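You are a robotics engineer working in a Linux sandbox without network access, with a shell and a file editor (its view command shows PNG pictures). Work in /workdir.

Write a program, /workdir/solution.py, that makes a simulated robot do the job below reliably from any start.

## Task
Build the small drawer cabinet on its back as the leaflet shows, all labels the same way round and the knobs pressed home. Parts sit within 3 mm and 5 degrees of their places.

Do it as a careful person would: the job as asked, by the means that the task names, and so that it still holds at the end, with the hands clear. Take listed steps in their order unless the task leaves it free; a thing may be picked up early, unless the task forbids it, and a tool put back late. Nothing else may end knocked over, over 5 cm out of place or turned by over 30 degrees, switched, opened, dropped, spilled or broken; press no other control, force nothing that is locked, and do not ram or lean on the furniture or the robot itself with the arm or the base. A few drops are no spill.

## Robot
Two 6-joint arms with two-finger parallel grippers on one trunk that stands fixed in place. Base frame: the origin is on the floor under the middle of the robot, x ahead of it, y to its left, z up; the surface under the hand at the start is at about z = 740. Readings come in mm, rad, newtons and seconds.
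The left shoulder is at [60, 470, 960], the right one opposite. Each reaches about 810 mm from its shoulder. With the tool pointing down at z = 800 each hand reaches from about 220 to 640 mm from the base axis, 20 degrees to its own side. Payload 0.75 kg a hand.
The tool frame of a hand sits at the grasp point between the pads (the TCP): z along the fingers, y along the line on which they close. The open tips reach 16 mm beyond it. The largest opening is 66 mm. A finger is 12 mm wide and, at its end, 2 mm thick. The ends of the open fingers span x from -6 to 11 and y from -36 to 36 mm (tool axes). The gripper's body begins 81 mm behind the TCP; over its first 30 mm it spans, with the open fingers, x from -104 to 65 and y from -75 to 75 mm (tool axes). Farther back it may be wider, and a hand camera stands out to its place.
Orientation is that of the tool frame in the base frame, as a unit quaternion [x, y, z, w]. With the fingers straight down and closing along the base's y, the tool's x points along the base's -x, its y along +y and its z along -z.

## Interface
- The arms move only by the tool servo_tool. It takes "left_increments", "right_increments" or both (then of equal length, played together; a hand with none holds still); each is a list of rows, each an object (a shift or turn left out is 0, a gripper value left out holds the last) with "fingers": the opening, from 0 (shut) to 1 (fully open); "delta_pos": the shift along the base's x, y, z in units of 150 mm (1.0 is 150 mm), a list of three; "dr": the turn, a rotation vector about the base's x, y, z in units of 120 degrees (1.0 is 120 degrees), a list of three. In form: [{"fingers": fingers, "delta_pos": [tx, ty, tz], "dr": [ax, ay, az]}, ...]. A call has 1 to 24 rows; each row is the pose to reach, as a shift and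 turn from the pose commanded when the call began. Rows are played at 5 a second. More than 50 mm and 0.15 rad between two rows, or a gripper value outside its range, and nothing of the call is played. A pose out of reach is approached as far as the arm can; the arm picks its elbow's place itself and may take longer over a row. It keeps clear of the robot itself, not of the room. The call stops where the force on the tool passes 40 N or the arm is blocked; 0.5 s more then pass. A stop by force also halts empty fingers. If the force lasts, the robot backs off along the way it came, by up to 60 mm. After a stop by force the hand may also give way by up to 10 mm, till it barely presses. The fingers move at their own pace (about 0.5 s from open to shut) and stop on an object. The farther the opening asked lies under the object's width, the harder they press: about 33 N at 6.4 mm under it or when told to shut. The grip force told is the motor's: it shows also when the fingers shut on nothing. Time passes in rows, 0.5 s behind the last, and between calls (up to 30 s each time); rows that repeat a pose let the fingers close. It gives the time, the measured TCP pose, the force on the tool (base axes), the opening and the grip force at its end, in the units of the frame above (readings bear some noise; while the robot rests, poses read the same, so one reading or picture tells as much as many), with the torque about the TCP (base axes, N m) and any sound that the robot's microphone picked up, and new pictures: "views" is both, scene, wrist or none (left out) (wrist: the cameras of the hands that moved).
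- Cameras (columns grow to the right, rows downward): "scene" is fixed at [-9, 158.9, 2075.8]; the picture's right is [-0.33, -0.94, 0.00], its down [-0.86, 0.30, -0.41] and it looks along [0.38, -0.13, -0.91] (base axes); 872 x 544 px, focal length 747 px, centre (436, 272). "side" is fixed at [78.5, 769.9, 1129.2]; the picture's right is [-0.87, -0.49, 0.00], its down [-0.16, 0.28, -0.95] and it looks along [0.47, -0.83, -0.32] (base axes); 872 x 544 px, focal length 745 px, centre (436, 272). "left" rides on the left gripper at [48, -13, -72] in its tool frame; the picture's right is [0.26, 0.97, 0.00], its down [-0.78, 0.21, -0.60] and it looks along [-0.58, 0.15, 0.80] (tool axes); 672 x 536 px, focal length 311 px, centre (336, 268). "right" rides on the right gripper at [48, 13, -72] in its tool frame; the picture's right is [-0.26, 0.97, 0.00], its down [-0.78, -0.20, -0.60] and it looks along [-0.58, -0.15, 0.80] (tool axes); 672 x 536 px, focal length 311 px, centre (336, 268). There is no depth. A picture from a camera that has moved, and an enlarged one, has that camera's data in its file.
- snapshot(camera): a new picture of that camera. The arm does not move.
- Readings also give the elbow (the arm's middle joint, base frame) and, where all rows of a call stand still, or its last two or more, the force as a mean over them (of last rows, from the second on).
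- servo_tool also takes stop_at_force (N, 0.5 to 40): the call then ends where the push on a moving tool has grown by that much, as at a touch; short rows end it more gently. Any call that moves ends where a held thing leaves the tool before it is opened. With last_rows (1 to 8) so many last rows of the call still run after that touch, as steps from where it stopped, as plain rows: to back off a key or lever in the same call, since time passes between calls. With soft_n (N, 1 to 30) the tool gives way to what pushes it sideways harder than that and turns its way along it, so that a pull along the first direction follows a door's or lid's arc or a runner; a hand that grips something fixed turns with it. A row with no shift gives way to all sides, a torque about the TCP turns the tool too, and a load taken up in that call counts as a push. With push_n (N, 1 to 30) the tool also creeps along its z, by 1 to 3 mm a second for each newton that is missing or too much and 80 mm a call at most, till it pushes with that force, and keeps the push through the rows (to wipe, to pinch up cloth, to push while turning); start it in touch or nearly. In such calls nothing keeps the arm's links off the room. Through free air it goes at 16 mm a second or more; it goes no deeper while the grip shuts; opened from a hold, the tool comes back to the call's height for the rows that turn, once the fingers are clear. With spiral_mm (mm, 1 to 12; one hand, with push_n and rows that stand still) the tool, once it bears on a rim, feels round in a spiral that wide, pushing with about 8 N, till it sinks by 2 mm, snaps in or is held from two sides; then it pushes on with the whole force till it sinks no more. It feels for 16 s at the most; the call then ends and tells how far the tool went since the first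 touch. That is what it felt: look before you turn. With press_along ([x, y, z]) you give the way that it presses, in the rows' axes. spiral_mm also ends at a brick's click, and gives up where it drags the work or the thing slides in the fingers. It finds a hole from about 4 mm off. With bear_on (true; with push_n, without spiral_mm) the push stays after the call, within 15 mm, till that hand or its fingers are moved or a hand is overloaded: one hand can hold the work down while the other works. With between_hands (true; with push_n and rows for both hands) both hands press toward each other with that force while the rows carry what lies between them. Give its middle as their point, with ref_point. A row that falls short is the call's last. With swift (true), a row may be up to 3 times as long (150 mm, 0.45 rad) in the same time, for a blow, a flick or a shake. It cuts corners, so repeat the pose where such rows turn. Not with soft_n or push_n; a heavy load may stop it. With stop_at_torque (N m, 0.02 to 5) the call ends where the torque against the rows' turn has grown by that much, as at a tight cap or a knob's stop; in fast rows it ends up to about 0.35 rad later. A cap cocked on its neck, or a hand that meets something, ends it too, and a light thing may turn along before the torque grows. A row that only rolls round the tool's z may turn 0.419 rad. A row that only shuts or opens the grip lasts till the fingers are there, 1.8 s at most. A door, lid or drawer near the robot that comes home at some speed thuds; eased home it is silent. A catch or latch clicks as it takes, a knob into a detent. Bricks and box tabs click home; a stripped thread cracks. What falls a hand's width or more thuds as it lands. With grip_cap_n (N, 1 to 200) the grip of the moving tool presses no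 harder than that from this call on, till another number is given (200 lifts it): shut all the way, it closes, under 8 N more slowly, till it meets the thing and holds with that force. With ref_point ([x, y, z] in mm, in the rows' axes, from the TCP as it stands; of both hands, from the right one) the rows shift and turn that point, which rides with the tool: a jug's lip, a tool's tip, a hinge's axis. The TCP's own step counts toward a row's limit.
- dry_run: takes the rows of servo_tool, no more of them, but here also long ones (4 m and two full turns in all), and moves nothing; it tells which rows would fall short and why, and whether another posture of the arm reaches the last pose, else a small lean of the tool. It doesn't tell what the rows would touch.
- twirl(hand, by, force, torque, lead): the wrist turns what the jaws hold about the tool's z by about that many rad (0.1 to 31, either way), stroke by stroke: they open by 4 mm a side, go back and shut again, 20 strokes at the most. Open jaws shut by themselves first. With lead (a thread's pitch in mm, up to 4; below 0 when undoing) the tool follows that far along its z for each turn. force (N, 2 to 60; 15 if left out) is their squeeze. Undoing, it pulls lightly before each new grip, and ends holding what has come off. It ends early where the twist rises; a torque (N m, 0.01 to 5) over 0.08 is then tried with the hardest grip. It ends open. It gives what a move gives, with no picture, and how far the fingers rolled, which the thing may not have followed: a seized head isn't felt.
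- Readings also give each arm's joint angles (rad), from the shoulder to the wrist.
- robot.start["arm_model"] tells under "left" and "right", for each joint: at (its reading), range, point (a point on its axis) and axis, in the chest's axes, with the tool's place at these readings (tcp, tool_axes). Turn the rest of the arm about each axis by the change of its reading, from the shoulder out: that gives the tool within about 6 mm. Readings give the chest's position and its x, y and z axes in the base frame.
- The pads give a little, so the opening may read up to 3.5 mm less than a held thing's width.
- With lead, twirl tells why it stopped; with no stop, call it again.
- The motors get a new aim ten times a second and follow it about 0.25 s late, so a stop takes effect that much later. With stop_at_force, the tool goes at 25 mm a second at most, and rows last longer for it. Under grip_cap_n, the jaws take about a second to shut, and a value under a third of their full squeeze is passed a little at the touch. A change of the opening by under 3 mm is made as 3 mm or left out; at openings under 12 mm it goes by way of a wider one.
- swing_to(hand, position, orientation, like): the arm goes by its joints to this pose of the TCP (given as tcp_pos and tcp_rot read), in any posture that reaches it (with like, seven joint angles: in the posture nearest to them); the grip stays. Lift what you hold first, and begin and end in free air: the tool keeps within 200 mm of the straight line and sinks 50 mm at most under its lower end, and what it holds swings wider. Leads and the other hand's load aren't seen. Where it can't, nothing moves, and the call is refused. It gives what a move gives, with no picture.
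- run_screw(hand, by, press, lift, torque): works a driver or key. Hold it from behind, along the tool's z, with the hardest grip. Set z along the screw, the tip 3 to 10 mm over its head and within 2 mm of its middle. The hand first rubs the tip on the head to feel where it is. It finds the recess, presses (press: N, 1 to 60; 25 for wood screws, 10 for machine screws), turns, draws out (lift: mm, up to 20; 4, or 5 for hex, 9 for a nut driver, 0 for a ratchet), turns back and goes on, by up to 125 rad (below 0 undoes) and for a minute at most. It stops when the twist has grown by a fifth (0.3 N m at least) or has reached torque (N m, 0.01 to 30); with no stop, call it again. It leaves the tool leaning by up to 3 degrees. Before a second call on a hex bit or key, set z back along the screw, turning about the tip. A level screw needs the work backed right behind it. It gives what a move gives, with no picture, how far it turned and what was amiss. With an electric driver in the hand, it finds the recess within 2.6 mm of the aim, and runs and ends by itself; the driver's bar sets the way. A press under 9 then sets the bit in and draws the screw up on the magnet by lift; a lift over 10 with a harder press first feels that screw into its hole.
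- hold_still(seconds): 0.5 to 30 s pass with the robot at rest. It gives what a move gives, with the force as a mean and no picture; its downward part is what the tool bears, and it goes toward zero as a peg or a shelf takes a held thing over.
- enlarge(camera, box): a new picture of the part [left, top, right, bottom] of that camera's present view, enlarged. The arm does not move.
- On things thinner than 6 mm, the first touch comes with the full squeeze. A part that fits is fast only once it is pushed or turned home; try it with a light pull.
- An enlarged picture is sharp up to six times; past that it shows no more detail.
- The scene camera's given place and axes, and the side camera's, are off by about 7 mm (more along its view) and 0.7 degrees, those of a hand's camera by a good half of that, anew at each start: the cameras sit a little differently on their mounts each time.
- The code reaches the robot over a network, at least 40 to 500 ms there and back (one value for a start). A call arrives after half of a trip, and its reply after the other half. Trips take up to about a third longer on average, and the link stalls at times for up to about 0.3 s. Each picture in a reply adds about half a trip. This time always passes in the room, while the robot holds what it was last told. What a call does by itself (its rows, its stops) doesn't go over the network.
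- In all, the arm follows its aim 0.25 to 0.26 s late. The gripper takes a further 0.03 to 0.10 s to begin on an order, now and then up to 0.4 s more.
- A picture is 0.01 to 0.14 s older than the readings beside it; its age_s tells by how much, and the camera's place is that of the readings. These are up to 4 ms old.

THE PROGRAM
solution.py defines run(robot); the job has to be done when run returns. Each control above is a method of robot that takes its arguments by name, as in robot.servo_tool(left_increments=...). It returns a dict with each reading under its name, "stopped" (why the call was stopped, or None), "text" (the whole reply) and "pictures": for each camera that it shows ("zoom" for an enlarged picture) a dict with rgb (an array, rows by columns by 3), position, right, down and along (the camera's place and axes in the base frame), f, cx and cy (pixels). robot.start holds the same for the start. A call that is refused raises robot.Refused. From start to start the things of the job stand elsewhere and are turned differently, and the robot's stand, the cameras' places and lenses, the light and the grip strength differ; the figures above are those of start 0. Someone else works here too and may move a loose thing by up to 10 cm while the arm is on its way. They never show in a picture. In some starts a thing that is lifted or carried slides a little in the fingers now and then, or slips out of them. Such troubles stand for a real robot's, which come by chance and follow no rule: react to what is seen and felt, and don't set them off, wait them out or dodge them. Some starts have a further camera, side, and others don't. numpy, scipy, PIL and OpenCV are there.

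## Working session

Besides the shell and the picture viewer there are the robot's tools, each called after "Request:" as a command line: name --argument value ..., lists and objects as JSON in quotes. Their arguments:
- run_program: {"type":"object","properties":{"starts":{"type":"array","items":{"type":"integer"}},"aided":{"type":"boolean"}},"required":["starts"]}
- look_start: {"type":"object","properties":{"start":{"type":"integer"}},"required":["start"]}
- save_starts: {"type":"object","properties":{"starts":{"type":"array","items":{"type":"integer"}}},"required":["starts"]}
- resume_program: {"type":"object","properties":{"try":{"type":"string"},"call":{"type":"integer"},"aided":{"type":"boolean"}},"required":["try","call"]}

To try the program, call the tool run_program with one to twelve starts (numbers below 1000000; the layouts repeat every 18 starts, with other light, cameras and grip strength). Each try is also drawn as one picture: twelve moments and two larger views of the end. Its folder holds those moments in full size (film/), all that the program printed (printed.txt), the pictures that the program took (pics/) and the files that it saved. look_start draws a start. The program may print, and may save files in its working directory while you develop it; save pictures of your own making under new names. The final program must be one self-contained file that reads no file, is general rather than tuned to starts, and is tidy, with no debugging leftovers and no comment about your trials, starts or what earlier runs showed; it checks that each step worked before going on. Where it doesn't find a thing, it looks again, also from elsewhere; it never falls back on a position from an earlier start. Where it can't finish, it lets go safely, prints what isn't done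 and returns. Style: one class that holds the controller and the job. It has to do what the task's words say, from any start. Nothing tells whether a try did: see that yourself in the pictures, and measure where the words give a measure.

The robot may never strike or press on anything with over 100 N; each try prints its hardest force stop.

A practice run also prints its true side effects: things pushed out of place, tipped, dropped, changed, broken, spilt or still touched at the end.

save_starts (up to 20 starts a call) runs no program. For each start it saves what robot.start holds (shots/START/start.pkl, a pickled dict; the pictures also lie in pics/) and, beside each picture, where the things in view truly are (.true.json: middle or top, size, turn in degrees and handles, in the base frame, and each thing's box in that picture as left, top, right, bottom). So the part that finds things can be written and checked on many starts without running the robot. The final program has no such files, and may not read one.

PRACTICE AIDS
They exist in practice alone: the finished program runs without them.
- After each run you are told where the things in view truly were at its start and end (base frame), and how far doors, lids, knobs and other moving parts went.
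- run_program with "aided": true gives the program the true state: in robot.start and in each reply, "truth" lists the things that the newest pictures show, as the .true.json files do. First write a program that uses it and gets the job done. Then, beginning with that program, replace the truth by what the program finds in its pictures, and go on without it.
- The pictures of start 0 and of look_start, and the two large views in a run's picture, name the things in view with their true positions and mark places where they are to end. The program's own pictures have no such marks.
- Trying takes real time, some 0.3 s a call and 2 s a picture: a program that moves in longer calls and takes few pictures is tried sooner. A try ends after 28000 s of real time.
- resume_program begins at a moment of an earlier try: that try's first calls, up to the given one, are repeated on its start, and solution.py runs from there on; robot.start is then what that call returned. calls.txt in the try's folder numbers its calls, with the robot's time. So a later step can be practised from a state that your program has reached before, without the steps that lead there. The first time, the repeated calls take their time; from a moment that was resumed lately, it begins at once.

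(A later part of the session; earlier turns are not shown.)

```bash
cd /workdir && cat p/a_geom.py p/b_kit.py
```

```text
"""Builds the small drawer cabinet on its back with two arms and their hand cameras.

Lengths are in mm. A pose is a 4 x 4 matrix, and a box is the matrix that maps the cube
[-1, 1]^3 onto it. Most helpers take whole stacks of them.
"""
from collections import Counter
from itertools import product
from types import SimpleNamespace as Record

import cv2
import numpy as np
from scipy.optimize import least_squares, linear_sum_assignment
from scipy.spatial.transform import Rotation

X, Y, Z = np.eye(3)
CUBE = np.array([(x, y, z) for x in (-1, 1) for y in (-1, 1) for z in (-1, 1)], float)
NO_BOXES, SPECK = np.zeros((0, 4, 4)), np.eye(4)[None]


# ---------------------------------------------------------------------------- geometry

def pose(axes=np.eye(3), place=np.zeros(3)):
    T = np.zeros(np.broadcast_shapes(np.shape(axes)[:-2], np.shape(place)[:-1]) + (4, 4))
    T[..., :3, :3], T[..., :3, 3], T[..., 3, 3] = axes, place, 1
    return T


def spin(vector):
    vector = np.asarray(vector, float)
    return Rotation.from_rotvec(vector.reshape(-1, 3)).as_matrix().reshape(vector.shape + (3,))


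def unspin(axes):
    return Rotation.from_matrix(axes.reshape(-1, 3, 3)).as_rotvec().reshape(axes.shape[:-1])


def shift(x=0, y=0, z=0):
    return pose(place=np.stack(np.broadcast_arrays(x, y, z), -1))


def turn(axis, degrees):
    return pose(spin(np.radians(degrees)[..., None] * axis))


def flat(x, y, z, degrees):
    return shift(x, y, z) @ turn(Z, degrees)


def twist(six):
    return pose(spin(six[..., 3:]), six[..., :3])


def untwist(T):
    return np.concatenate([T[..., :3, 3], unspin(T[..., :3, :3])], -1)


def inv(T):
    back = np.swapaxes(T[..., :3, :3], -1, -2)
    return pose(back, -(back @ T[..., :3, 3:])[..., 0])


def apply(T, points):
    return np.atleast_2d(points) @ np.swapaxes(T[..., :3, :3], -1, -2) + T[..., None, :3, 3]


def at(T):
    return T[..., :3, 3]


def heading(vector):
    return np.degrees(np.arctan2(vector[..., 1], vector[..., 0]))


def tilt(T):
    return np.degrees(np.arccos(np.clip(T[..., 2, 2], -1, 1)))


def wrap(degrees, period=360):
    return (degrees + period / 2) % period - period / 2


def norm(vector):
    return np.linalg.norm(vector, axis=-1)


def grid(*ranges):
    return [a.ravel() for a in np.meshgrid(*ranges, indexing="ij")]


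def between(A, B, share):
    """The poses at these shares of the straight way from A to B."""
    share = np.asarray(share, float)[..., None]
    return pose(A[:3, :3] @ spin(share * unspin(A[:3, :3].T @ B[:3, :3])), at(A) + share * (at(B) - at(A)))


def boxes(*spans):
    """Boxes from rows of x0, x1, y0, y1, z0, z1."""
    spans = np.reshape(spans, (-1, 3, 2)).astype(float)
    return pose(np.eye(3) * np.ptp(spans, axis=2)[:, None] / 2, spans.mean(2))


def grown(some, margin):
    some = some.copy()
    some[..., :3, :3] *= 1 + margin / np.linalg.norm(some[..., :3, :3], axis=-2, keepdims=True)
    return some


def gap(movers, others, far=40.0):
    """For each stack of boxes in movers, its least distance from the others (separating axes)."""
    if len(movers) > 250:
        return np.concatenate([gap(movers[k:k + 250], others, far) for k in range(0, len(movers), 250)])
    out = np.full(len(movers), far)
    a, b = np.linalg.norm(movers[..., :3, :3], axis=-2), np.linalg.norm(others[:, :3, :3], axis=-2)
    axes = others[:, :3, :3] / b[:, None]
    offsets = np.einsum("pnmi,mij->pnmj", at(movers)[:, :, None] - at(others), axes, optimize=True)
    p, n, m = np.nonzero(norm(np.maximum(abs(offsets) - b, 0)) - norm(a)[..., None] < far)
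    a, b, t = a[p, n], b[m], offsets[p, n, m]
    R = np.swapaxes(axes[m], 1, 2) @ (movers[p, n, :3, :3] / a[:, None])
    S, i, j = abs(R), [1, 2, 0], [2, 0, 1]
    faces = abs(t) - b - (S * a[:, None]).sum(2)
    own_faces = abs((R * t[..., None]).sum(1)) - a - (S * b[..., None]).sum(1)
    crossed = (abs(t[:, j, None] * R[:, i] - t[:, i, None] * R[:, j]) - 0.05
               - b[:, i, None] * S[:, j] - b[:, j, None] * S[:, i]
               - a[:, None, i] * S[..., j] - a[:, None, j] * S[..., i]) / np.sqrt(np.maximum(1 - R * R, 1e-6))
    np.minimum.at(out, p, np.hstack([faces, own_faces, crossed.reshape(-1, 9)]).max(1))
    return out


def hidden(eye, points, screens):
    """Which points lie in or behind any of the boxes, seen from the eye."""
    back = np.linalg.inv(screens)
    origin = apply(back, eye[None]).astype(np.float32)
    rays = ((points - eye) @ np.swapaxes(back[:, :3, :3], 1, 2) + 1e-9).astype(np.float32)
    middle, half = -origin / rays, 1 / abs(rays)
    enter, leave = (middle - half).max(2), (middle + half).min(2)
    return ((enter < leave) & (enter > 0) & (enter < 1)).any(0)


# ---------------------------------------------------------------------------- the kit
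# A part's frame has its origin in the middle of its underside and x along its length.

TABLE = 740.0
BOARD_TOP, GROOVE_FLOOR, CARCASS_TOP = 12.0, 4.0, 100.0
GROOVE_X, HOUSINGS = 95.5, (-81.0, -27.0, 27.0, 81.0)
RACK_FLOOR, RACK_SLOTS = 8.0, 36.0 * np.arange(-3, 4)
TRAY_TOP, TRAY_HOLES = 12.0, np.array([(-128, y, 12.0) for y in range(-100, 101, 50)])
# A knob from its peg's tip upward, in round slices: bottom, top, radius.
KNOB_SLICES = np.array([(0, 6, 3.6), (6, 7.3, 6.4), (7.3, 13, 5.1), (13, 15, 7.2), (15, 22.3, 9), (22.3, 24, 8)])
KNOB_PROFILE = np.array([(0, 3.4), (0.7, 3.95), (5.99, 3.95), (6, 6.45), (11.4, 5.1), (15.2, 9), (21.4, 9), (23.1, 8), (24, 5.1)])
NO_SIDE = np.zeros(3)


def outline(x0, x1, y0, y1, z, bright=1):
    """The edges of a level rectangle, each with the side on which the picture is brighter."""
    return [((x0, y0, z), (x1, y0, z), bright * Y), ((x0, y1, z), (x1, y1, z), -bright * Y),
            ((x0, y0, z), (x0, y1, z), bright * X), ((x1, y0, z), (x1, y1, z), -bright * X)]


def posts(xs, ys, z0, z1):
    return [((x, y, z0), (x, y, z1), NO_SIDE) for x in xs for y in ys]


def make_shape(kind, size, edges, solid=None, marks=(), step=3.0):
    """A part's hull, the boxes that hide things, points along its edges, and telling bright-dark pairs."""
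    hull = boxes((-size[0] / 2, size[0] / 2, -size[1] / 2, size[1] / 2, 0, size[2]))
    rows = []
    for a, b, bright in edges:
        a, b = np.array(a, float), np.array(b, float)
        count = max(1, int(norm(b - a) / step))
        rows += [(a + (b - a) * (k + 0.5) / count, (b - a) / norm(b - a), bright) for k in range(count)]
    points, along, bright = np.swapaxes(rows, 0, 1)
    return Record(kind=kind, size=np.array(size, float), hull=hull, points=points, along=along, bright=bright,
                  solid=grown(hull if solid is None else boxes(*solid), -0.12),
                  marks=np.array(marks or [(NO_SIDE, NO_SIDE)], float))


def corners(shape, T, scale=1):
    """The corners of a part's hull at these poses; every second one is a top corner."""
    return apply(T @ shape.hull[0], CUBE * scale)


def board_shape():
    edges = outline(-111, 111, -99, 99, BOARD_TOP)
    for x in (-GROOVE_X, GROOVE_X):
        edges += outline(x - 4.8, x + 4.8, -89.3, 89.3, BOARD_TOP, -1)
    return make_shape("board", (222, 198, BOARD_TOP), edges, step=4.0)


def side_shape():
    """The housings face +y."""
    ends = [-89] + [x + d for x in HOUSINGS for d in (-3.3, 3.3)] + [89]
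    front, _, *short = outline(-89, 89, -4.5, 4.5, 96)
    edges = [front] + short + posts((-89, 89), (-4.5, 4.5), 0, 96) + outline(-89, 89, -4.5, 4.5, 0, 0)[:2]
    solid = [(-89, 89, -4.5, 1.5, 0, 96)]
    for x0, x1 in zip(ends[::2], ends[1::2]):
        solid.append((x0, x1, -4.5, 4.5, 0, 96))
        edges.append(((x0, 4.5, 96), (x1, 4.5, 96), -Y))
    for x in HOUSINGS:
        back, _, *cheeks = outline(x - 3.3, x + 3.3, 1.5, 4.5, 96, -1)
        edges += [back] + cheeks + posts((x - 3.3, x + 3.3), (4.5,), 0, 96)
    marks = [((x + s * 5.6, 3, 96), (x + s, 3, 96)) for x in HOUSINGS for s in (-1, 1)]
    return make_shape("side", (178, 9, 96), edges, solid, marks)


def panel_shape(kind, length, slot=None, marks=()):
    a = length / 2
    edges = posts((-a, a), (-3, 3), 0, 88) + outline(-a, a, -3, 3, 0, 0)[:2]
    if slot is None:
        return make_shape(kind, (length, 6, 88), edges + outline(-a, a, -3, 3, 88))
    edges += posts((-3.3, 3.3), (-3, 3), *slot) + outline(-3.3, 3.3, -3, 3, 44, 0)[:2]
    for x0, x1 in [(-a, -3.3), (3.3, a)] if slot[1] == 88 else [(-a, a)]:
        edges += outline(x0, x1, -3, 3, 88)
    solid = [(-a, -3.3, -3, 3, 0, 88), (3.3, a, -3, 3, 0, 88), (-a, a, -3, 3, 44 - slot[0], 88 - slot[0])]
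    return make_shape(kind, (length, 6, 88), edges, solid, marks)


def ring(radius, z, bright, count=12):
    """The edges of a level circle; bright is 1 where its inside is the brighter side."""
    rim = apply(turn(Z, np.arange(count + 1) * 360 / count), X)[:, 0] * radius / np.cos(np.pi / count)
    return [(a + z * Z, b + z * Z, -bright * (a + b)) for a, b in zip(rim, rim[1:])]


def drawer_shape(length):
    """It stands on its back with the coloured front on top; the label lies toward -y, the open side toward +y."""
    a = length / 2
    edges = (outline(-a, a, -23.5, 23.5, 88, 0) + outline(-a, a, -23.5, 23.5, 82, 0) + outline(-a, a, -23.5, 21.5, 0, 0)
             + posts((-a, a), (-23.5, 21.5), 0, 82) + outline(-22, 22, -20.5, -11.5, 88) + ring(4, 88, 0)
             + posts((4 - a, a - 4), (21.5,), 5, 82) + outline(4 - a, a - 4, 0, 21.5, 5, 0)[1:2])
    solid = [(-a, a, -23.5, 23.5, 82, 88), (-a, a, -23.5, -19.5, 0, 88), (-a, a, -23.5, 21.5, 0, 5),
             (-a, 4 - a, -23.5, 21.5, 0, 88), (a - 4, a, -23.5, 21.5, 0, 88)]
    shape = make_shape("drawer", (length, 47, 88), edges, solid)
    xs, ys, zs = np.linspace(8 - a, a - 8, int(a / 6)), (-15, -5, 5, 15), range(12, 80, 12)
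    shape.painted = np.vstack([np.transpose(g) for g in (
        grid(xs, ys[1:], (82, 88)), grid(xs, (-23.5, 23.5), 85), grid((-a, a), ys, 85))])
    shape.bare = np.vstack([np.transpose(g) for g in (
        grid(xs, (-23.5, -19.5), zs), grid(xs, ys, (0, 5)), grid((-a, 4 - a, a - 4, a), ys, zs))])
    return shape


def knob_shape():
    """It stands on the tip of its peg. Its edges depend on the view."""
    solid = [(-r * a, r * a, -r * b, r * b, low, high) for low, high, r in ((0.7, 6, 3.9), (6, 15, 5), (15.2, 21.4, 9))
             for a, b in ((0.92, 0.38), (0.7, 0.7), (0.38, 0.92))]
    return make_shape("knob", (18, 18, 24), ring(9, 20, 0), solid)


def knob_outline(eye):
    """The points of a knob that lie on its outline as seen from this place in its frame."""
    z, angle = grid(np.union1d(KNOB_PROFILE[:, 0], np.arange(0, 24, 0.8)), np.arange(0, 360, 4) + heading(eye))
    outward = apply(turn(Z, angle), X)[:, 0]
    points = outward * np.interp(z, *KNOB_PROFILE.T)[:, None] + z[:, None] * Z
    rays, steps = (points - eye) / norm(points - eye)[:, None], np.arange(-5, 5.1, 0.25)
    lines = points[:, None] + rays[:, None] * (steps * abs(steps))[:, None]
    grazing = np.nonzero((np.interp(lines[..., 2], *KNOB_PROFILE.T, 0, 0) - norm(lines[..., :2])).max(1) < 0.015)[0]
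    some = grazing[np.unique(np.cross(rays[grazing], eye) // 0.6, axis=0, return_index=True)[1]]
    return Record(points=points[some], along=np.cross(Z, outward[some]), bright=0 * outward[some])


def knob_resting(degrees):
    """The pose of a knob whose head rests over the origin, its axis so many degrees from upright."""
    T = turn(Y, degrees) @ shift(z=-18)
    return shift(z=-apply(T, KNOB_PROFILE @ (Z, X))[..., 2].min(-1)) @ T


BOARD, SIDE = board_shape(), side_shape()
PLAIN = panel_shape("plain panel", 187)
SLOTTED = panel_shape("slotted panel", 187, (44, 88),
                      [((s * 7, y, 88), (s * 1.5, y, 88)) for s in (-1, 1) for y in (-1, 1)])
UPRIGHT = panel_shape("upright", 101, (0, 44),
                      [((s * 45, 0, 88), (s * x, 0, 88)) for s in (-1, 1) for x in (56, 65, 75, 85)])
RACK = make_shape("rack", (200, 250, 30), outline(-100, 100, -125, 125, RACK_FLOOR, 0),
                  [(-100, 100, -125, 125, 0, RACK_FLOOR), (-45, 45, -125, 125, 0, 30)])
TRAY = make_shape("tray", (300, 250, TRAY_TOP), outline(-150, 150, -125, 125, TRAY_TOP, 0), step=5.0)
LEAFLET = make_shape("leaflet", (4, 420, 297), posts((0,), (-210, 210), 0, 297) + outline(0, 1, -210, 210, 0, 0)[2:3])
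DRAWER, WIDE_DRAWER = drawer_shape(87), drawer_shape(181)
FRONT = make_shape("label and hole", (1, 1, 1), outline(-22, 22, -20.2, -11.2, 88.35, 0) + ring(4.27, 88, -1, 40), step=1.0)
KNOB = knob_shape()
CABINET = boxes((-111, 111, -99, 99, 0, CARCASS_TOP + 18))
FRONTS = boxes((-100, 100, -89, 89, CARCASS_TOP, CARCASS_TOP + 18))
OVER_CABINET = boxes((-115, 115, -105, 105, 0, CARCASS_TOP + 90))
KNOB_RESTS = knob_resting(np.array([73, 90, 105, 120, 135, 180]))
KNOB_LYING = KNOB_RESTS[0]
# The drawers as the leaflet places them: name, shape, x and y on the board.
DRAWERS = [("wide", WIDE_DRAWER, 0, -54), ("green", DRAWER, -47, 0), ("blue", DRAWER, 47, 0),
           ("red", DRAWER, -47, 54), ("yellow", DRAWER, 47, 54)]
# Colours, counted from the table's: ranges of log red/green, log blue/green and log green.
TINTS = {"table": [(-0.12, 0.1, -0.13, 0.1, -1.2, 0.6)],
         "wide": [(0.06, 0.23, 0.07, 0.32, -0.4, 9), (0.06, 0.36, 0.02, 0.32, 0.25, 9)],
         "green": [(-9, -0.1, -9, -0.08, -9, 9)],
         "blue": [(-9, 0.1, 0.34, 9, -9, 9)],
         "red": [(0.75, 9, -0.3, 0.3, -9, 9)],
         "yellow": [(0.15, 0.6, -9, -0.34, 0.12, 9), (0.15, 0.7, -9, -0.9, -9, 9)],
         "tray": [(0.3, 0.75, -0.45, 0.02, -1.5, 0.05)],
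         "knob": [(0.18, 0.55, -0.35, 0.1, -9, 9)],
         "paper": [(0.12, 0.36, -0.03, 0.2, 0.15, 9)]}


# ---------------------------------------------------------------------------- the robot

JOINTS = [0, 1, 3, 4, 5, 6]
# What each joint lags by (rad): a fixed part, and a part for each mm that the wrist is held out.
SAG = np.array([(0, 3.1, -8, 0, -1, 0), (0, -0.0475, 0, 0, 0, 0)]) * 1e-3
FRICTION = np.array([(2.2, 0, 5.8, 2, 2.4, 2), (0, 0.029, 0, 0, 0, 0)]) * 1e-3
STIFFNESS = np.array([43, 265, 227, 10, 37, 10]) * 1e3  # N mm for each rad of lag
OFFSET_SPREAD = (0.015, 0.012, 0.012, 0.04, 0.025, 0.045)  # how far the joints may be off their readings, rad
TIP, TIP_HALF, FULL_OPENING = 16.0, np.array([4.5, 3.0]), 66.0
PALM = boxes((-19, 21, -76, 76, -96, -70), (-36, 34, -76, 76, -99, -93), (-39, 26, -23, 23, -132, -86),
             (-114, -39, -23, 23, -139, -92), (20, 68, -28, 28, -95, -68), (-36, 36, -36, 36, -215, -130))
# A finger in slices: x0, x1, how far its inner and outer faces stand from the opening, z0, z1.
FINGER = np.array([(-3.5, 9.5, 0, 4.5, 10, 16), (-7, 12, 0.5, 7.5, 4, 10), (-10, 14, 1, 11, -4, 4),
                   (-13, 18, 2, 16, -14, -4), (-19, 23, 3, 21, -28, -14), (-26, 31, 4, 27, -70, -28)])
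ROBOT_BODY = boxes((-200, 180, -640, 640, 700, 835), (-60, 150, 380, 560, 835, 910),
                   (-60, 150, -560, -380, 835, 910), (-200, 60, -120, 120, 835, 1700))
WALL = boxes((-400, 1000, -800, -605, 700, 1700))  # the table's right end stands at a wall


def fingertip_shape():
    """The outline of the fully open fingertips, as a hand's camera sees it."""
    edges = []
    for mirror in (1, 1, 1), (1, -1, 1):
        a, b, c, d, e = np.array([(11.5, 42.85, 0), (8.26, 36, 16.1), (8.26, 32.8, 16.1), (-1.2, 32.8, 16.1),
                                  (-7.16, 34.45, 0)]) * mirror
        edges += [(a, b, X), (c, d, -Y * mirror), (d, e, -Y * mirror)]
    return make_shape("fingertips", (1, 1, 1), edges, step=1.0)


FINGERTIPS = fingertip_shape()
PINCH, APPROACH, RETREAT = 12.0, 55.0, 40.0  # how far beyond the TCP the fingers pinch, and how far back a grip begins and ends


def pinches(xs, leans, heights, width, opening, near=35, tolerance=1.5, sink=0.0, cants=(0,)):
    """Tool poses that close across a part's y from above and lean along its length: as they take it, and as they hold it.

    The hand settles within the tolerance when it is near, and then goes lower than the pose by the sink.
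    It may come canted crosswise by some degrees; the part then tips into line as the fingers shut.
    """
    x, lean, half_turn, height, cant = grid(xs, leans, (0, 180), heights, cants)
    holds = shift(x, 0, height) @ turn(Y, lean) @ turn(Z, half_turn) @ turn(X, 180) @ shift(-3.5, 0, -PINCH)
    return Record(holds=holds, takes=shift(z=height) @ turn(X, cant) @ shift(z=-height) @ holds,
                  width=width, opening=opening, near=near, tolerance=tolerance, sink=sink,
                  cost=(x / 70) ** 2 + (lean / 55) ** 2 + abs(cant) / 6 + (height - height[0]) / 12,
                  few=(x * lean >= 0) & np.isin(abs(x), (0, max(xs))) & np.isin(abs(lean), (0, 15, 25, 35, 45))
                  & (height == height[0]))


def reframed(grips, *frames, costs=0, alike=False):
    """The same grips in each of these frames. A part that is alike in all of them is held the same way."""
    frames = np.reshape(frames, (-1, 1, 4, 4))
    holds = np.broadcast_to(np.eye(4), frames.shape) @ grips.holds if alike else frames @ grips.holds
    return Record(**{**vars(grips), "holds": holds.reshape(-1, 4, 4), "takes": (frames @ grips.takes).reshape(-1, 4, 4),
                     "cost": (np.broadcast_to(costs, len(frames))[:, None] + grips.cost).ravel()})


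def chosen(grips, some):
    return Record(**{**vars(grips), "holds": grips.holds[some], "takes": grips.takes[some], "cost": grips.cost[some]})


# The board is held by a rim beside a groove. Where the hand lacks room, it leans over the board.
BOARD_GRIPS = [reframed(pinches(range(-70, 71, 10), (-25, -15, 0, 15, 25), 0, 10.7, 17.5, 12, 0.7),
                        turn(Z, np.array([90, -90])) @ shift(0, 105.2, BOARD_TOP - 0.5 - lean / 20) @ turn(X, lean))
               for lean in (0, 8, 14)]
STANDING_KNOB_GRIPS = reframed(pinches([0], (-30, -15, 0, 15, 30), 19, 18, 32, 30, 0.7),
                               turn(Z, np.arange(0, 180, 30)), alike=True)
LYING_KNOB_GRIPS = pinches([0], (-27, -35, -43), 19.5, 18, 30, 30, 0.7, sink=1.0)


def knob_carrying_grips(T):
    """For a knob that lies so: across its head, squarely or askew, and if it lies flat also end to end."""
    level = inv(knob_resting(tilt(T)))
    head = pinches((0, 2), range(-60, 46, 15), 9, 18, 27, 30, 0.7, sink=2.0)
    ends = pinches((0, -3, 3), range(-30, 31, 10), 9, 24, 34, 30, 0.7, sink=5.0)
    return [reframed(head, level @ turn(Z, np.array([-25, 0, 25])), costs=(1, 0, 1)),
            reframed(ends, level @ flat(-5.7, 0, 0, 90), costs=0.5)][:1 + int(tilt(T) < 95)]


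def drawer_carrying_grips(shape):
    """Across the front or the back, through the open side round an end wall, and canted across the front."""
    a, wall = shape.size[0] / 2, pose(np.column_stack([Z, X, Y]), 44 * Z)
    return [reframed(pinches((15 - a, 0, a - 15), range(-60, 61, 10), 82, 47, 64), np.eye(4), shift(z=88) @ turn(Y, 180)),
            reframed(pinches((-20, -10, 0), range(-60, 61, 10), 4, 4, 22), shift(2 - a) @ wall, shift(a - 2) @ wall),
            pinches((20 - a, 0, a - 20), range(-30, 31, 15), 81, 47, 65, cants=(-14, 14))]


# ---------------------------------------------------------------------------- the leaflet's steps
# The fits are tighter than the arms are exact. So a part goes in with one bottom corner first, is pressed
# lightly against the walls at that corner, and only then is set straight.

def leaning(corner, steps):
    """Poses of a part, counted from its place, that lead with one bottom corner.

    A step holds how far the part dips toward that corner lengthwise and crosswise (degrees), the corner's
    shift outward, lengthwise and crosswise, and upward (mm), and its push outward and downward (N).
    The crosswise dip turns about the height given with the corner.
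    """
    (sx, sy), (pitch, roll, x, y, z) = np.sign(corner[:2]), np.transpose(steps)[:5]
    end, flank = shift(corner[0]), shift(0, *corner[1:])
    return shift(sx * x, sy * y, z) @ flank @ turn(X, -sy * roll) @ inv(flank) @ end @ turn(Y, sx * pitch) @ inv(end)


def askew(signs, steps):
    """Poses of a panel, counted from its place, from the crosswise shifts of both ends, and lengthwise and up."""
    (sx, sy), (a, b, x, z) = signs, np.transpose(steps)
    return flat(sx * x, sy * (a + b) / 2, z, sx * sy * np.degrees(np.arcsin((a - b) / PLAIN.size[0])))


def corner_place(name, shape, grips, homes, steps, corner=None, signs=((1, 1), (1, -1), (-1, 1), (-1, -1)), costs=0.0):
    leads = np.c_[signs, np.ones(len(signs))] * (corner or shape.size * (0.5, 0.5, 0))
    ways = [Record(home=home, corner=lead, poses=home @ leaning(lead, steps)) for home in homes for lead in leads]
    return Record(name=name, shape=shape, grips=grips, ways=ways, costs=costs, steps=np.array(steps),
                  leeway=np.full(len(steps), 6.0))


def side_place(sign):
    steps = [(4, 14, -5, -4, 20, 0, 0, 0), (4, 14, -5, -4, 4, 0, 0, 0), (4, 14, 0, 0, 3, 0.6, 0.6, 0.3),
             (4, 0, 0, 0, 0, 0.7, 0.4, 0.3), (0, 0, 0, 0, -1, 0.5, 0, 0.7), (0, 0, 0, 0, -1, 0, 0, 1.2)]
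    return corner_place("side", SIDE, pinches(range(-40, 41, 10), range(-45, 46, 5), (72, 82), 9, 24, 40),
                        [flat(sign * GROOVE_X, 0, GROOVE_FLOOR, sign * 90)], steps)


def panel_place(shape, y):
    """A panel goes down askew between the sides, then swings straight so that its ends latch into the housings."""
    ahead = 3 if abs(y) > 50 else 20
    steps = [(ahead, ahead - 64, 0, 100), (ahead, ahead - 64, 0, 74), (3, -42, 3, 74), (-1, -42, 3, 74), (0, -8, 0, 74),
             (0, 5, 0, 74), (0, -5, 0, 74), (5, 0, 0, 74), (-5, 0, 0, 74), (0, 0, 0, 74), (0, 0, 0, -1.5)]
    homes = [(flat(0, y, BOARD_TOP, angle), np.sign(y) * sign) for angle, sign in ((0, 1), (180, -1))]
    ways = [Record(home=home, poses=home @ askew((end, sign), steps)) for home, sign in homes for end in (1, -1)]
    xs = [x for x in range(-40, 41, 10) if shape is PLAIN or abs(x) > 15]
    return Record(name=shape.kind, shape=shape, grips=pinches(xs, range(-45, 46, 5), (64, 74), 6, 20, 40), ways=ways, costs=0.0)


def upright_place():
    steps = [(10, 10, -5, -3, 100, 0, 0, 0), (10, 10, -5, -3, 84, 0, 0, 0), (10, 10, -0.2, -3, 84, 0.7, 0, 0),
             (8, 10, -1.2, -3, 76, 0.5, 0, 1), (4, 10, -0.5, -3, 74, 0.3, 0, 1), (0, 10, 0, -3, 66, 0, 0, 0),
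             (0, 10, 0, -3, 50, 0, 0, 0), (0, 10, 0, -3, 43.4, 0, 0, 0), (0, 10, 0, 0, 42.5, 0, 0.8, 1),
             (0, 5, 0, 0, 41, 0, 0.8, 1), (0, 0, 0, 0, 36, 0, 0.3, 1), (0, 0, 0, 0, -1, 0, 0, 0.5)]
    return corner_place("upright", UPRIGHT, pinches(range(-35, 36, 5), range(-45, 46, 5), (64, 74), 6, 20, 40),
                        [flat(0, HOUSINGS[2], BOARD_TOP, angle) for angle in (90, -90)], steps, (50.5, 3, 44))


def drawer_place(colour, shape, x, y):
    """The fingers stay above the carcass: the drawer slides down the last bit by itself."""
    dip = np.degrees(np.arcsin(12 / shape.size[0]))
    steps = [(dip, 14, -5, -4, 100, 0, 0, 0), (dip, 14, -5, -4, 82, 0, 0, 0), (dip, 14, 0, -4, 82, 0.7, 0, 0),
             (0, 14, 0, -4, 82, 0.7, 0, 0), (0, 14, 0, 0, 82, 0.2, 0.7, 0), (0, 0, 0, 0, 81, 0, 0.7, 0.3),
             (0, 0, 0, 0, 70, 0, 0.3, 0.5), (0, 0, 0, 0, 14.5, 0, 0.5, 0)]
    return corner_place(colour + " drawer", shape, pinches(range(-20, 21, 10), range(-35, 36, 5), 82, 47, 62),
                        [shift(x, y, BOARD_TOP)], steps, signs=((1, -1), (-1, -1)), costs=(0.5 * (x > 0), 0.5 * (x < 0)))


def knob_place(colour, x, y):
    """A knob dips only toward a finger: any other way, it would roll between the pads."""
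    steps = [(0, 25, 0, -1.8, 17, 0, 0, 0), (0, 25, 0, -1.8, 3.5, 0, 0, 0), (0, 25, 0, -1.4, 3.5, 0, 0, 1.2),
             (0, 25, 0, 0, 3, 0, 0.55, 1.4), (0, 10, 0, 0, 3, 0, 0.35, 1.2), (0, 0, 0, 0, 2, 0, 0, 1.2),
             (0, 0, 0, 0, -1, 0, 0, 1.0)]
    homes = flat(x, y, BOARD_TOP + 82, np.arange(0, 360, 15))
    place = corner_place("knob", KNOB, STANDING_KNOB_GRIPS, homes, steps, (0, 3.5, 0), [(0, 1)])
    place.drawer, place.leeway[5] = colour + " drawer", 2.3
    return place


CARCASS = ([side_place(1), side_place(-1)] + [panel_place(PLAIN, HOUSINGS[k]) for k in (0, 3, 1)]
           + [panel_place(SLOTTED, HOUSINGS[2]), upright_place()])
CELLS = [drawer_place(*row) for row in DRAWERS]
HOLES = [knob_place(colour, x, y) for colour, _, x, y in DRAWERS]
# A side that leans outward meets a panel only low down, so the panel seeks its housings there once more.
ROCKING = askew((1, 1), [(0, 0, 0, 26), (2.5, -2.5, 0, 22), (-2.5, 2.5, 0, 18), (2.5, -2.5, 0, 14), (-2.5, 2.5, 0, 11),
                         (2.5, -2.5, 0, 8), (-2, 2, 0, 6), (0, 0, 0, 4)])

# Where the right hand's camera looks for drawers and knobs, first and then further, and where they are sought.
TRAY_SIDE = [(340, -120), (350, -300), (480, -420), (500, -290), (640, -320), (570, -180)]
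WHOLE_TABLE = [(340, -480), (620, -480), (450, -150), (330, 0), (560, -40), (680, -230)]
LOOSE_AREA = (200, 780, -590, 200)

# Rounds of an edge fit: search width (px), number of guesses, their spread, shrinking tolerances (px).
FINE = [(4, 1, 0.0, (2, 1.5, 1.5)), (4, 1, 0.0, (1.5, 1.5))]
NEAR = [(12, 40, 0.7, (5, 4, 3, 2, 2))] + FINE
WIDE = [(40, 150, 1.0, (12, 8, 6, 4, 3, 3)), (10, 30, 0.2, (4, 3, 2, 2))] + FINE


def freedom(mm, rad, up=None, tilt=None):
    """How far a pose may be off: three shifts and three turns in its own axes."""
    tilt = rad if tilt is None else tilt
    return np.array([mm, mm, mm if up is None else up, tilt, tilt, rad], float)


LEAN = np.array([0.01, 0.01, 0.01, 0.03, 1e-4, 1e-4])  # a side's freedom in its groove


class Setback(Exception):
    """A step did not work out."""
```

```bash
cd /workdir && cat p/c_arm.py
```

```text
class CabinetBuilder:
    """The controller of both arms, and the job."""

    def __init__(self, robot):
        self.robot = robot
        self.random = np.random.default_rng(0)
        self.left, self.right = self.arms = [self.make_arm(name) for name in ("left", "right")]
        self.things = []
        self.room = np.concatenate([ROBOT_BODY, WALL, boxes((180, 1000, -900, 900, 700, TABLE))])
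        self.unexplored = boxes((180, 1000, -900, 900, TABLE, TABLE + 125), (580, 1000, -900, 900, TABLE, 1100))
        self.board = self.rack = self.tray = self.table_edge = self.site = self.last_grip = self.botched = None
        self.done, self.moves, self.snapped, self.doubted = [], Counter(), False, np.zeros(3)
        self.sightings, self.album = [], []
        self.read(robot.start)
        for arm in self.arms:
            picture = robot.start["pictures"][arm.name]
            arm.aim, arm.sent = arm.q, self.order(arm, arm.q)
            arm.mount = arm.told_mount = inv(arm.tool.local) @ self.camera_pose(picture)
            arm.lens, arm.frame = self.lens(picture), np.array(picture["rgb"].shape[1::-1])

    # ------------------------------------------------------------------------ frames

    @staticmethod
    def node(local, parent=None, **more):
        return Record(local=local, parent=parent, **more)

    def world(self, node, view=None):
        """The node's pose in the base frame: now, or with the hands where they were in a view."""
        if node.parent is not None:
            return self.world(node.parent, view) @ node.local
        hand = next((arm.name for arm in self.arms if arm.tool is node), None)
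        return view.hands[hand] if view and hand else node.local

    def attach(self, node, parent):
        T = self.world(node)
        node.local, node.parent = T if parent is None else inv(self.world(parent)) @ T, parent

    def rides_on(self, node, carrier):
        return node is not None and (node is carrier or self.rides_on(node.parent, carrier))

    def add_thing(self, name, shape, T):
        self.things.append(self.node(T, name=name, shape=shape))
        return self.things[-1]

    def named(self, name):
        return next((t for t in self.things if t.name == name), None)

    # ------------------------------------------------------------------------ kinematics
    # Joint angles q are the true ones: the motors' readings plus the calibrated offsets.

    def make_arm(self, name):
        model, chest = self.robot.start["arm_model"][name], np.array(self.robot.start["chest position"])
        angles, axes, points, limits = (np.array(model[k], float)[JOINTS] for k in ("at", "axis", "point", "range"))
        arm = Record(name=name, axes=axes / norm(axes)[:, None], points=points + chest, limits=limits,
                     offsets=np.zeros(6), base=np.eye(4), tool=self.node(np.eye(4)), held=None, grip=None,
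                     sag=np.zeros(6), slack=np.zeros(6), in_step=False, fingers=FULL_OPENING, tips_sighting=None)
        links = self.links(arm, -angles)
        # With all angles at zero the arm stands straight up, every axis along one of the base's.
        arm.zero = links[5] @ pose(np.transpose(model["tool_axes"]), model["tcp"] + chest)
        arm.axes = np.round([L[:3, :3] @ a for L, a in zip(links, arm.axes)])
        arm.points = np.array([apply(L, p)[0] for L, p in zip(links, arm.points)])
        arm.points[:, 1], arm.points[3:, 0] = arm.points[0, 1], arm.points[2, 0]
        arm.zero = pose(np.round(arm.zero[:3, :3]), (*arm.points[5, :2], arm.zero[2, 3]))
        arm.shoulder = arm.points[1]
        arm.limbs = pose(place=arm.shoulder) @ boxes((-35, 45, -45, 45, 80, 320), (25, 95, -40, 40, 270, 610))
        return arm

    @staticmethod
    def links(arm, q):
        T, links = np.eye(4), []
        for k in range(6):
            axes = spin(q[..., k, None] * arm.axes[k])
            T = T @ pose(axes, arm.points[k] - axes @ arm.points[k])
            links.append(T)
        return links

    def forward(self, arm, q):
        return self.links(arm, q)[5] @ arm.zero

    def inverse(self, arm, T):
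        """The angles for a pose, elbow up and wrist bent down."""
        motion = T @ inv(arm.zero)
        upper, fore = arm.points[2] - arm.shoulder, arm.points[4] - arm.points[2]
        wrist = apply(motion, arm.points[4])[..., 0, :] - arm.shoulder
        a, b, lean = norm(upper), norm(fore), np.arctan2(upper[0], upper[2])
        bend = np.arccos(np.clip((norm(wrist) ** 2 - a * a - b * b) / (2 * a * b), -1, 1))
        q = np.zeros(T.shape[:-2] + (6,))
        q[..., 0] = arm.axes[0, 2] * np.arctan2(wrist[..., 1], wrist[..., 0])
        q[..., 1] = (np.arctan2(norm(wrist[..., :2]), wrist[..., 2]) - lean
                     - np.arctan2(b * np.sin(bend), a + b * np.cos(bend)))
        q[..., 2] = bend + lean - np.arctan2(fore[0], fore[2])
        basis = np.column_stack([arm.axes[3], arm.axes[4], np.cross(arm.axes[3], arm.axes[4])])
        M = basis.T @ (inv(self.links(arm, q)[2]) @ motion)[..., :3, :3] @ basis
        q[..., 3] = np.arctan2(M[..., 1, 0], -M[..., 2, 0])
        q[..., 4] = np.arctan2(np.hypot(M[..., 1, 0], M[..., 2, 0]), M[..., 0, 0])
        q[..., 5] = np.arctan2(M[..., 0, 1], M[..., 0, 2]) * np.sign(arm.axes[3] @ arm.axes[5])
        return q

    def angles(self, arm, T):
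        return self.inverse(arm, inv(arm.base) @ T)

    def tool_at(self, arm, q):
        return arm.base @ self.forward(arm, q)

    @staticmethod
    def ease(arm, q):
        """Above 0 where the arm can take up these angles; 1 where it has plenty of room."""
        q = q - arm.offsets
        low, high = arm.limits[:, 0] + 0.07, arm.limits[:, 1] - 0.07
        low[[0, 2, 3, 4]], high[[0, 2, 3]] = (-1.0, 0.52, -2.0, 0.2), (1.9, 2.6, 2.0)
        return np.minimum((np.minimum(q - low, high - q) / (0.3, 0.3, 0.5, 0.3, 0.3, 0.3)).min(-1), 1)

    def ease_along(self, arm, qs):
        """The least ease along each list of angles; none where a joint would have to wrap round."""
        return np.where(abs(np.diff(qs, axis=-2)).max((-1, -2)) < 2, self.ease(arm, qs).min(-1), -1)

    def other(self, arm):
        return self.left if arm is self.right else self.right

    # ------------------------------------------------------------------------ keeping clear

    @staticmethod
    def hand_boxes(opening):
        finger = FINGER + np.array([0, 0, 1, 1, 0, 0]) * opening / 2
        return np.concatenate([boxes(*finger, *finger * (1, 1, -1, -1, 1, 1)), PALM])

    def arm_boxes(self, arm, q, opening=None, load=None):
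        links = self.links(arm, q)
        hand = self.hand_boxes(arm.opening if opening is None else opening)
        hand = hand if load is None else np.concatenate([hand, load])
        limbs = np.stack([links[1] @ arm.limbs[0], links[3] @ arm.limbs[1]], -3)
        return arm.base @ np.concatenate([(links[5] @ arm.zero)[..., None, :, :] @ hand, limbs], -3)

    def obstacles(self, arm=None, skip=()):
        some = [self.room, self.unexplored]
        some += [self.world(t) @ t.shape.hull for t in self.things
                 if not any(t is s for s in skip) and not (arm and t is arm.held)]
        if arm:
            some.append(self.arm_boxes(self.other(arm), self.other(arm).q))
        return np.concatenate(some)

    @staticmethod
    def load(arm):
        return arm.held.local @ arm.held.shape.hull if arm.held else None

    def clearance(self, arm, qs):
        return gap(self.arm_boxes(arm, qs, load=self.load(arm)), self.obstacles(arm))

    # ------------------------------------------------------------------------ moving

    def read(self, reply):
        self.snapped |= "snap" in (reply.get("heard") or "")
        for arm in self.arms:
            told = pose(Rotation.from_quat(reply[arm.name + "_tcp_rot"]).as_matrix(), reply[arm.name + "_tcp_pos"])
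            arm.q = self.inverse(arm, told) + arm.offsets
            arm.tool.local = self.tool_at(arm, arm.q)
            arm.opening = reply[arm.name + "_opening"]
        return reply

    def order(self, arm, q):
        """What to tell the motors so that they come to these angles, against sag and friction."""
        wrist = apply(self.links(arm, q)[2], arm.points[4])[0] - arm.shoulder
        load = np.array([1, norm(wrist[:2])])
        return q - arm.offsets + arm.sag + load @ SAG + load @ FRICTION * arm.slack

    def resync(self, arm):
        """Rows count from the commanded pose, which a stop changes; a swing sets it anew."""
        sent = self.order(arm, arm.q)
        T = self.forward(arm, sent)
        try:
            self.read(self.robot.swing_to(hand=arm.name, position=at(T).tolist(),
                                          orientation=Rotation.from_matrix(T[:3, :3]).as_quat().tolist(),
                                          like=np.insert(sent, 2, 0).tolist()))
        except self.robot.Refused:
            return
        arm.sent, arm.aim, arm.in_step = sent, arm.q, True

    def play(self, arm, path, fingers=None, limit=45.0, **options):
        """Runs through these joint angles, leading each joint by its sag and friction, in rows of limited length."""
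        rows = [arm.sent]
        for q in path:
            arm.slack = np.clip(arm.slack + (q - arm.aim) / 0.001, -1, 1)
            arm.aim = q
            sent = self.order(arm, q)
            step = untwist(inv(self.forward(arm, rows[-1])) @ self.forward(arm, sent))
            count = int(max(norm(step[:3]) / limit, norm(step[3:]) / 0.135)) + 1
            rows += list(np.linspace(rows[-1], sent, count + 1)[1:])
        rows = rows[1:]
        if fingers is not None:
            arm.fingers = float(np.clip(fingers, 0, FULL_OPENING))
        for chunk in np.array_split(np.array(rows), -(-len(rows) // 24)):
            origin, poses = self.forward(arm, arm.sent), self.forward(arm, chunk)
            shifts, turns = (at(poses) - at(origin)) / 150, unspin(poses[:, :3, :3] @ origin[:3, :3].T) / np.radians(120)
            increments = [dict(delta_pos=s.tolist(), dr=t.tolist(), fingers=arm.fingers / FULL_OPENING)
                          for s, t in zip(shifts, turns)]
            reply = self.read(self.robot.servo_tool(**{arm.name + "_increments": increments}, **options))
            arm.sent = chunk[-1]
            if reply["stopped"]:
                arm.sent, arm.aim, arm.slack, arm.in_step = arm.q - arm.offsets, arm.q, np.zeros(6), False
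                raise Setback(f"the {arm.name} arm was stopped: {reply['stopped']}")
        return reply

    def learn_sag(self, arm):
        """In free air, what the joints lag by beyond the model is further sag."""
        arm.sag = np.clip(arm.sag + 0.6 * (arm.sent - self.order(arm, arm.q)), -0.02, 0.02)
        arm.aim = arm.q

    def joint_steps(self, arm, stations, stride=32.0):
        path = []
        for a, b in zip(stations, stations[1:]):
            poses = self.forward(arm, np.linspace(a, b, 13))
            steps = untwist(inv(poses[:-1]) @ poses[1:])
            count = int(12 * max(norm(steps[:, :3]).max() / stride, norm(steps[:, 3:]).max() * 280 / stride)) + 1
            path += list(np.linspace(a, b, count + 1)[1:])

    def raised(self, arm, q, height):
        T = self.tool_at(arm, q)
        inward = (arm.shoulder - at(T)) * (1, 1, 0)
        options = self.angles(arm, pose(place=height * (Z + np.outer((0.2, 0.6, 1.2), inward / norm(inward)))) @ T)
        return next((o for o in options if self.ease(arm, o) > 0), q)

    def route(self, arm, goal):
        """A clear way through joint space, or None."""
        ends = self.clearance(arm, np.array([arm.q, goal]))
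        for attempt in range(60 if ends[1] > 0 else 0):
            height = (0, 25, 60, 110, 170)[attempt % 5]
            stations = [arm.q, self.raised(arm, arm.q, height), self.raised(arm, goal, height), goal]
            if attempt >= 5:
                via = (stations[1] + stations[2]) / 2 + self.random.normal(size=6) * (0.3, 0.25, 0.3, 0.2, 0.2, 0.5)
                if self.ease(arm, via) <= 0:
                    continue
                stations.insert(2, via)
            stations = stations if height else stations[:1] + stations[2:-2] + stations[-1:]
            dense = self.joint_steps(arm, stations, 12.0)
            # Little room at either end is put up with only near that end.
            rows = np.maximum(np.arange(len(dense)) - 6, 0)
            need = np.minimum(np.where(rows, max(ends[0], 2) + rows, ends[0]), ends[1] + rows[::-1])
            need = np.minimum(need - 2, 18 if attempt < 40 else 10)
            if (self.clearance(arm, dense) >= need).all():
                return self.joint_steps(arm, stations)
        return None

    def travel(self, arm, goal, path=None):
        """Goes to these joint angles through free air."""
        if not arm.in_step:
            self.resync(arm)
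        if path is None:
            self.make_way(arm, goal[None], 40)
            path = self.route(arm, goal)
        if path is None and not self.other(arm).held and self.park(self.other(arm)):
            path = self.route(arm, goal)
        if path is None:
            raise Setback(f"no clear way for the {arm.name} arm")
        path = list(path)
        if arm.held and len(path) > 2:
            path = [(2 * arm.q + path[0]) / 3] + path[:-1] + [(path[-2] + 2 * goal) / 3, goal]
        self.play(arm, path + [goal] * 2)
        self.learn_sag(arm)

    def rest_angles(self, arm):
        return self.angles(arm, flat(300, arm.shoulder[1] * 0.85, 1010, 0) @ turn(Y, 180))

    def park(self, arm):
        """Takes the arm to its own side, high above the table. Tells whether it had to move."""
        if not arm.in_step:
            self.resync(arm)
        goal = self.rest_angles(arm)
        path = self.route(arm, goal) if abs(goal - arm.q).max() > 0.1 else None
        if path is not None:
            self.play(arm, path)
        return path is not None

    def make_way(self, arm, qs, distance):
        """Parks the other arm if it is empty and nearer than this to where the arm is going."""
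        other = self.other(arm)
        if not other.held and gap(self.arm_boxes(arm, qs, load=self.load(arm)), self.arm_boxes(other, other.q)).min() < distance:
            self.park(other)

    def glide(self, arm, *stations, stride=8.0, free=True, **options):
        """Moves the tool along straight lines through these poses. In touch with something, give free=False."""
        poses = [self.tool_at(arm, arm.aim)]
        for T in stations:
            step = untwist(inv(poses[-1]) @ T)
            count = int(max(norm(step[:3]), 120 * norm(step[3:])) / stride) + 1
            poses += list(between(poses[-1], T, np.arange(1, count + 1) / count))
        path = self.angles(arm, np.array(poses[1:] + poses[-1:]))
        if self.ease(arm, path).min() < min(self.ease(arm, np.array([arm.q, arm.aim])).min() - 0.05, -0.15):
            raise Setback(f"out of the {arm.name} arm's reach")
        self.make_way(arm, path, 15)
        reply = self.play(arm, path, limit=1.3 * max(stride, 2), **options)
        if free:
            self.learn_sag(arm)
        return reply

    def loaded(self, arm, poses, points, forces):
        """What to aim at so that the soft arm, held at these poses, presses with these forces at these points."""
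        q = self.angles(arm, poses)
        torques = [(L[..., :3, :3] @ axis * np.cross(points - apply(L, point)[..., 0, :], forces)).sum(-1)
                   for L, axis, point in zip(arm.base @ np.array(self.links(arm, q)), arm.axes, arm.points)]
        return self.tool_at(arm, q + np.stack(torques, -1) / STIFFNESS)

    def settle(self, arm, T, points=np.zeros((1, 3)), tolerance=0.8, height=1.5):
        """In free air, corrects the tool's pose until these points of its frame are where T puts them."""
        for k in range(6):
            error = apply(arm.tool.local, points) - apply(T, points)
            if norm(error[:, :2]).max() < tolerance + 0.1 * k and abs(error[:, 2]).max() < height:
                return
            if k > 1 and norm(error).max() > 3 + height:
                arm.sag = np.zeros(6)
                raise Setback(f"something is in the {arm.name} hand's way")
            self.glide(arm, T)

    def set_fingers(self, arm, opening, **options):
        return self.play(arm, [arm.aim] * 3, fingers=opening, **options)
```

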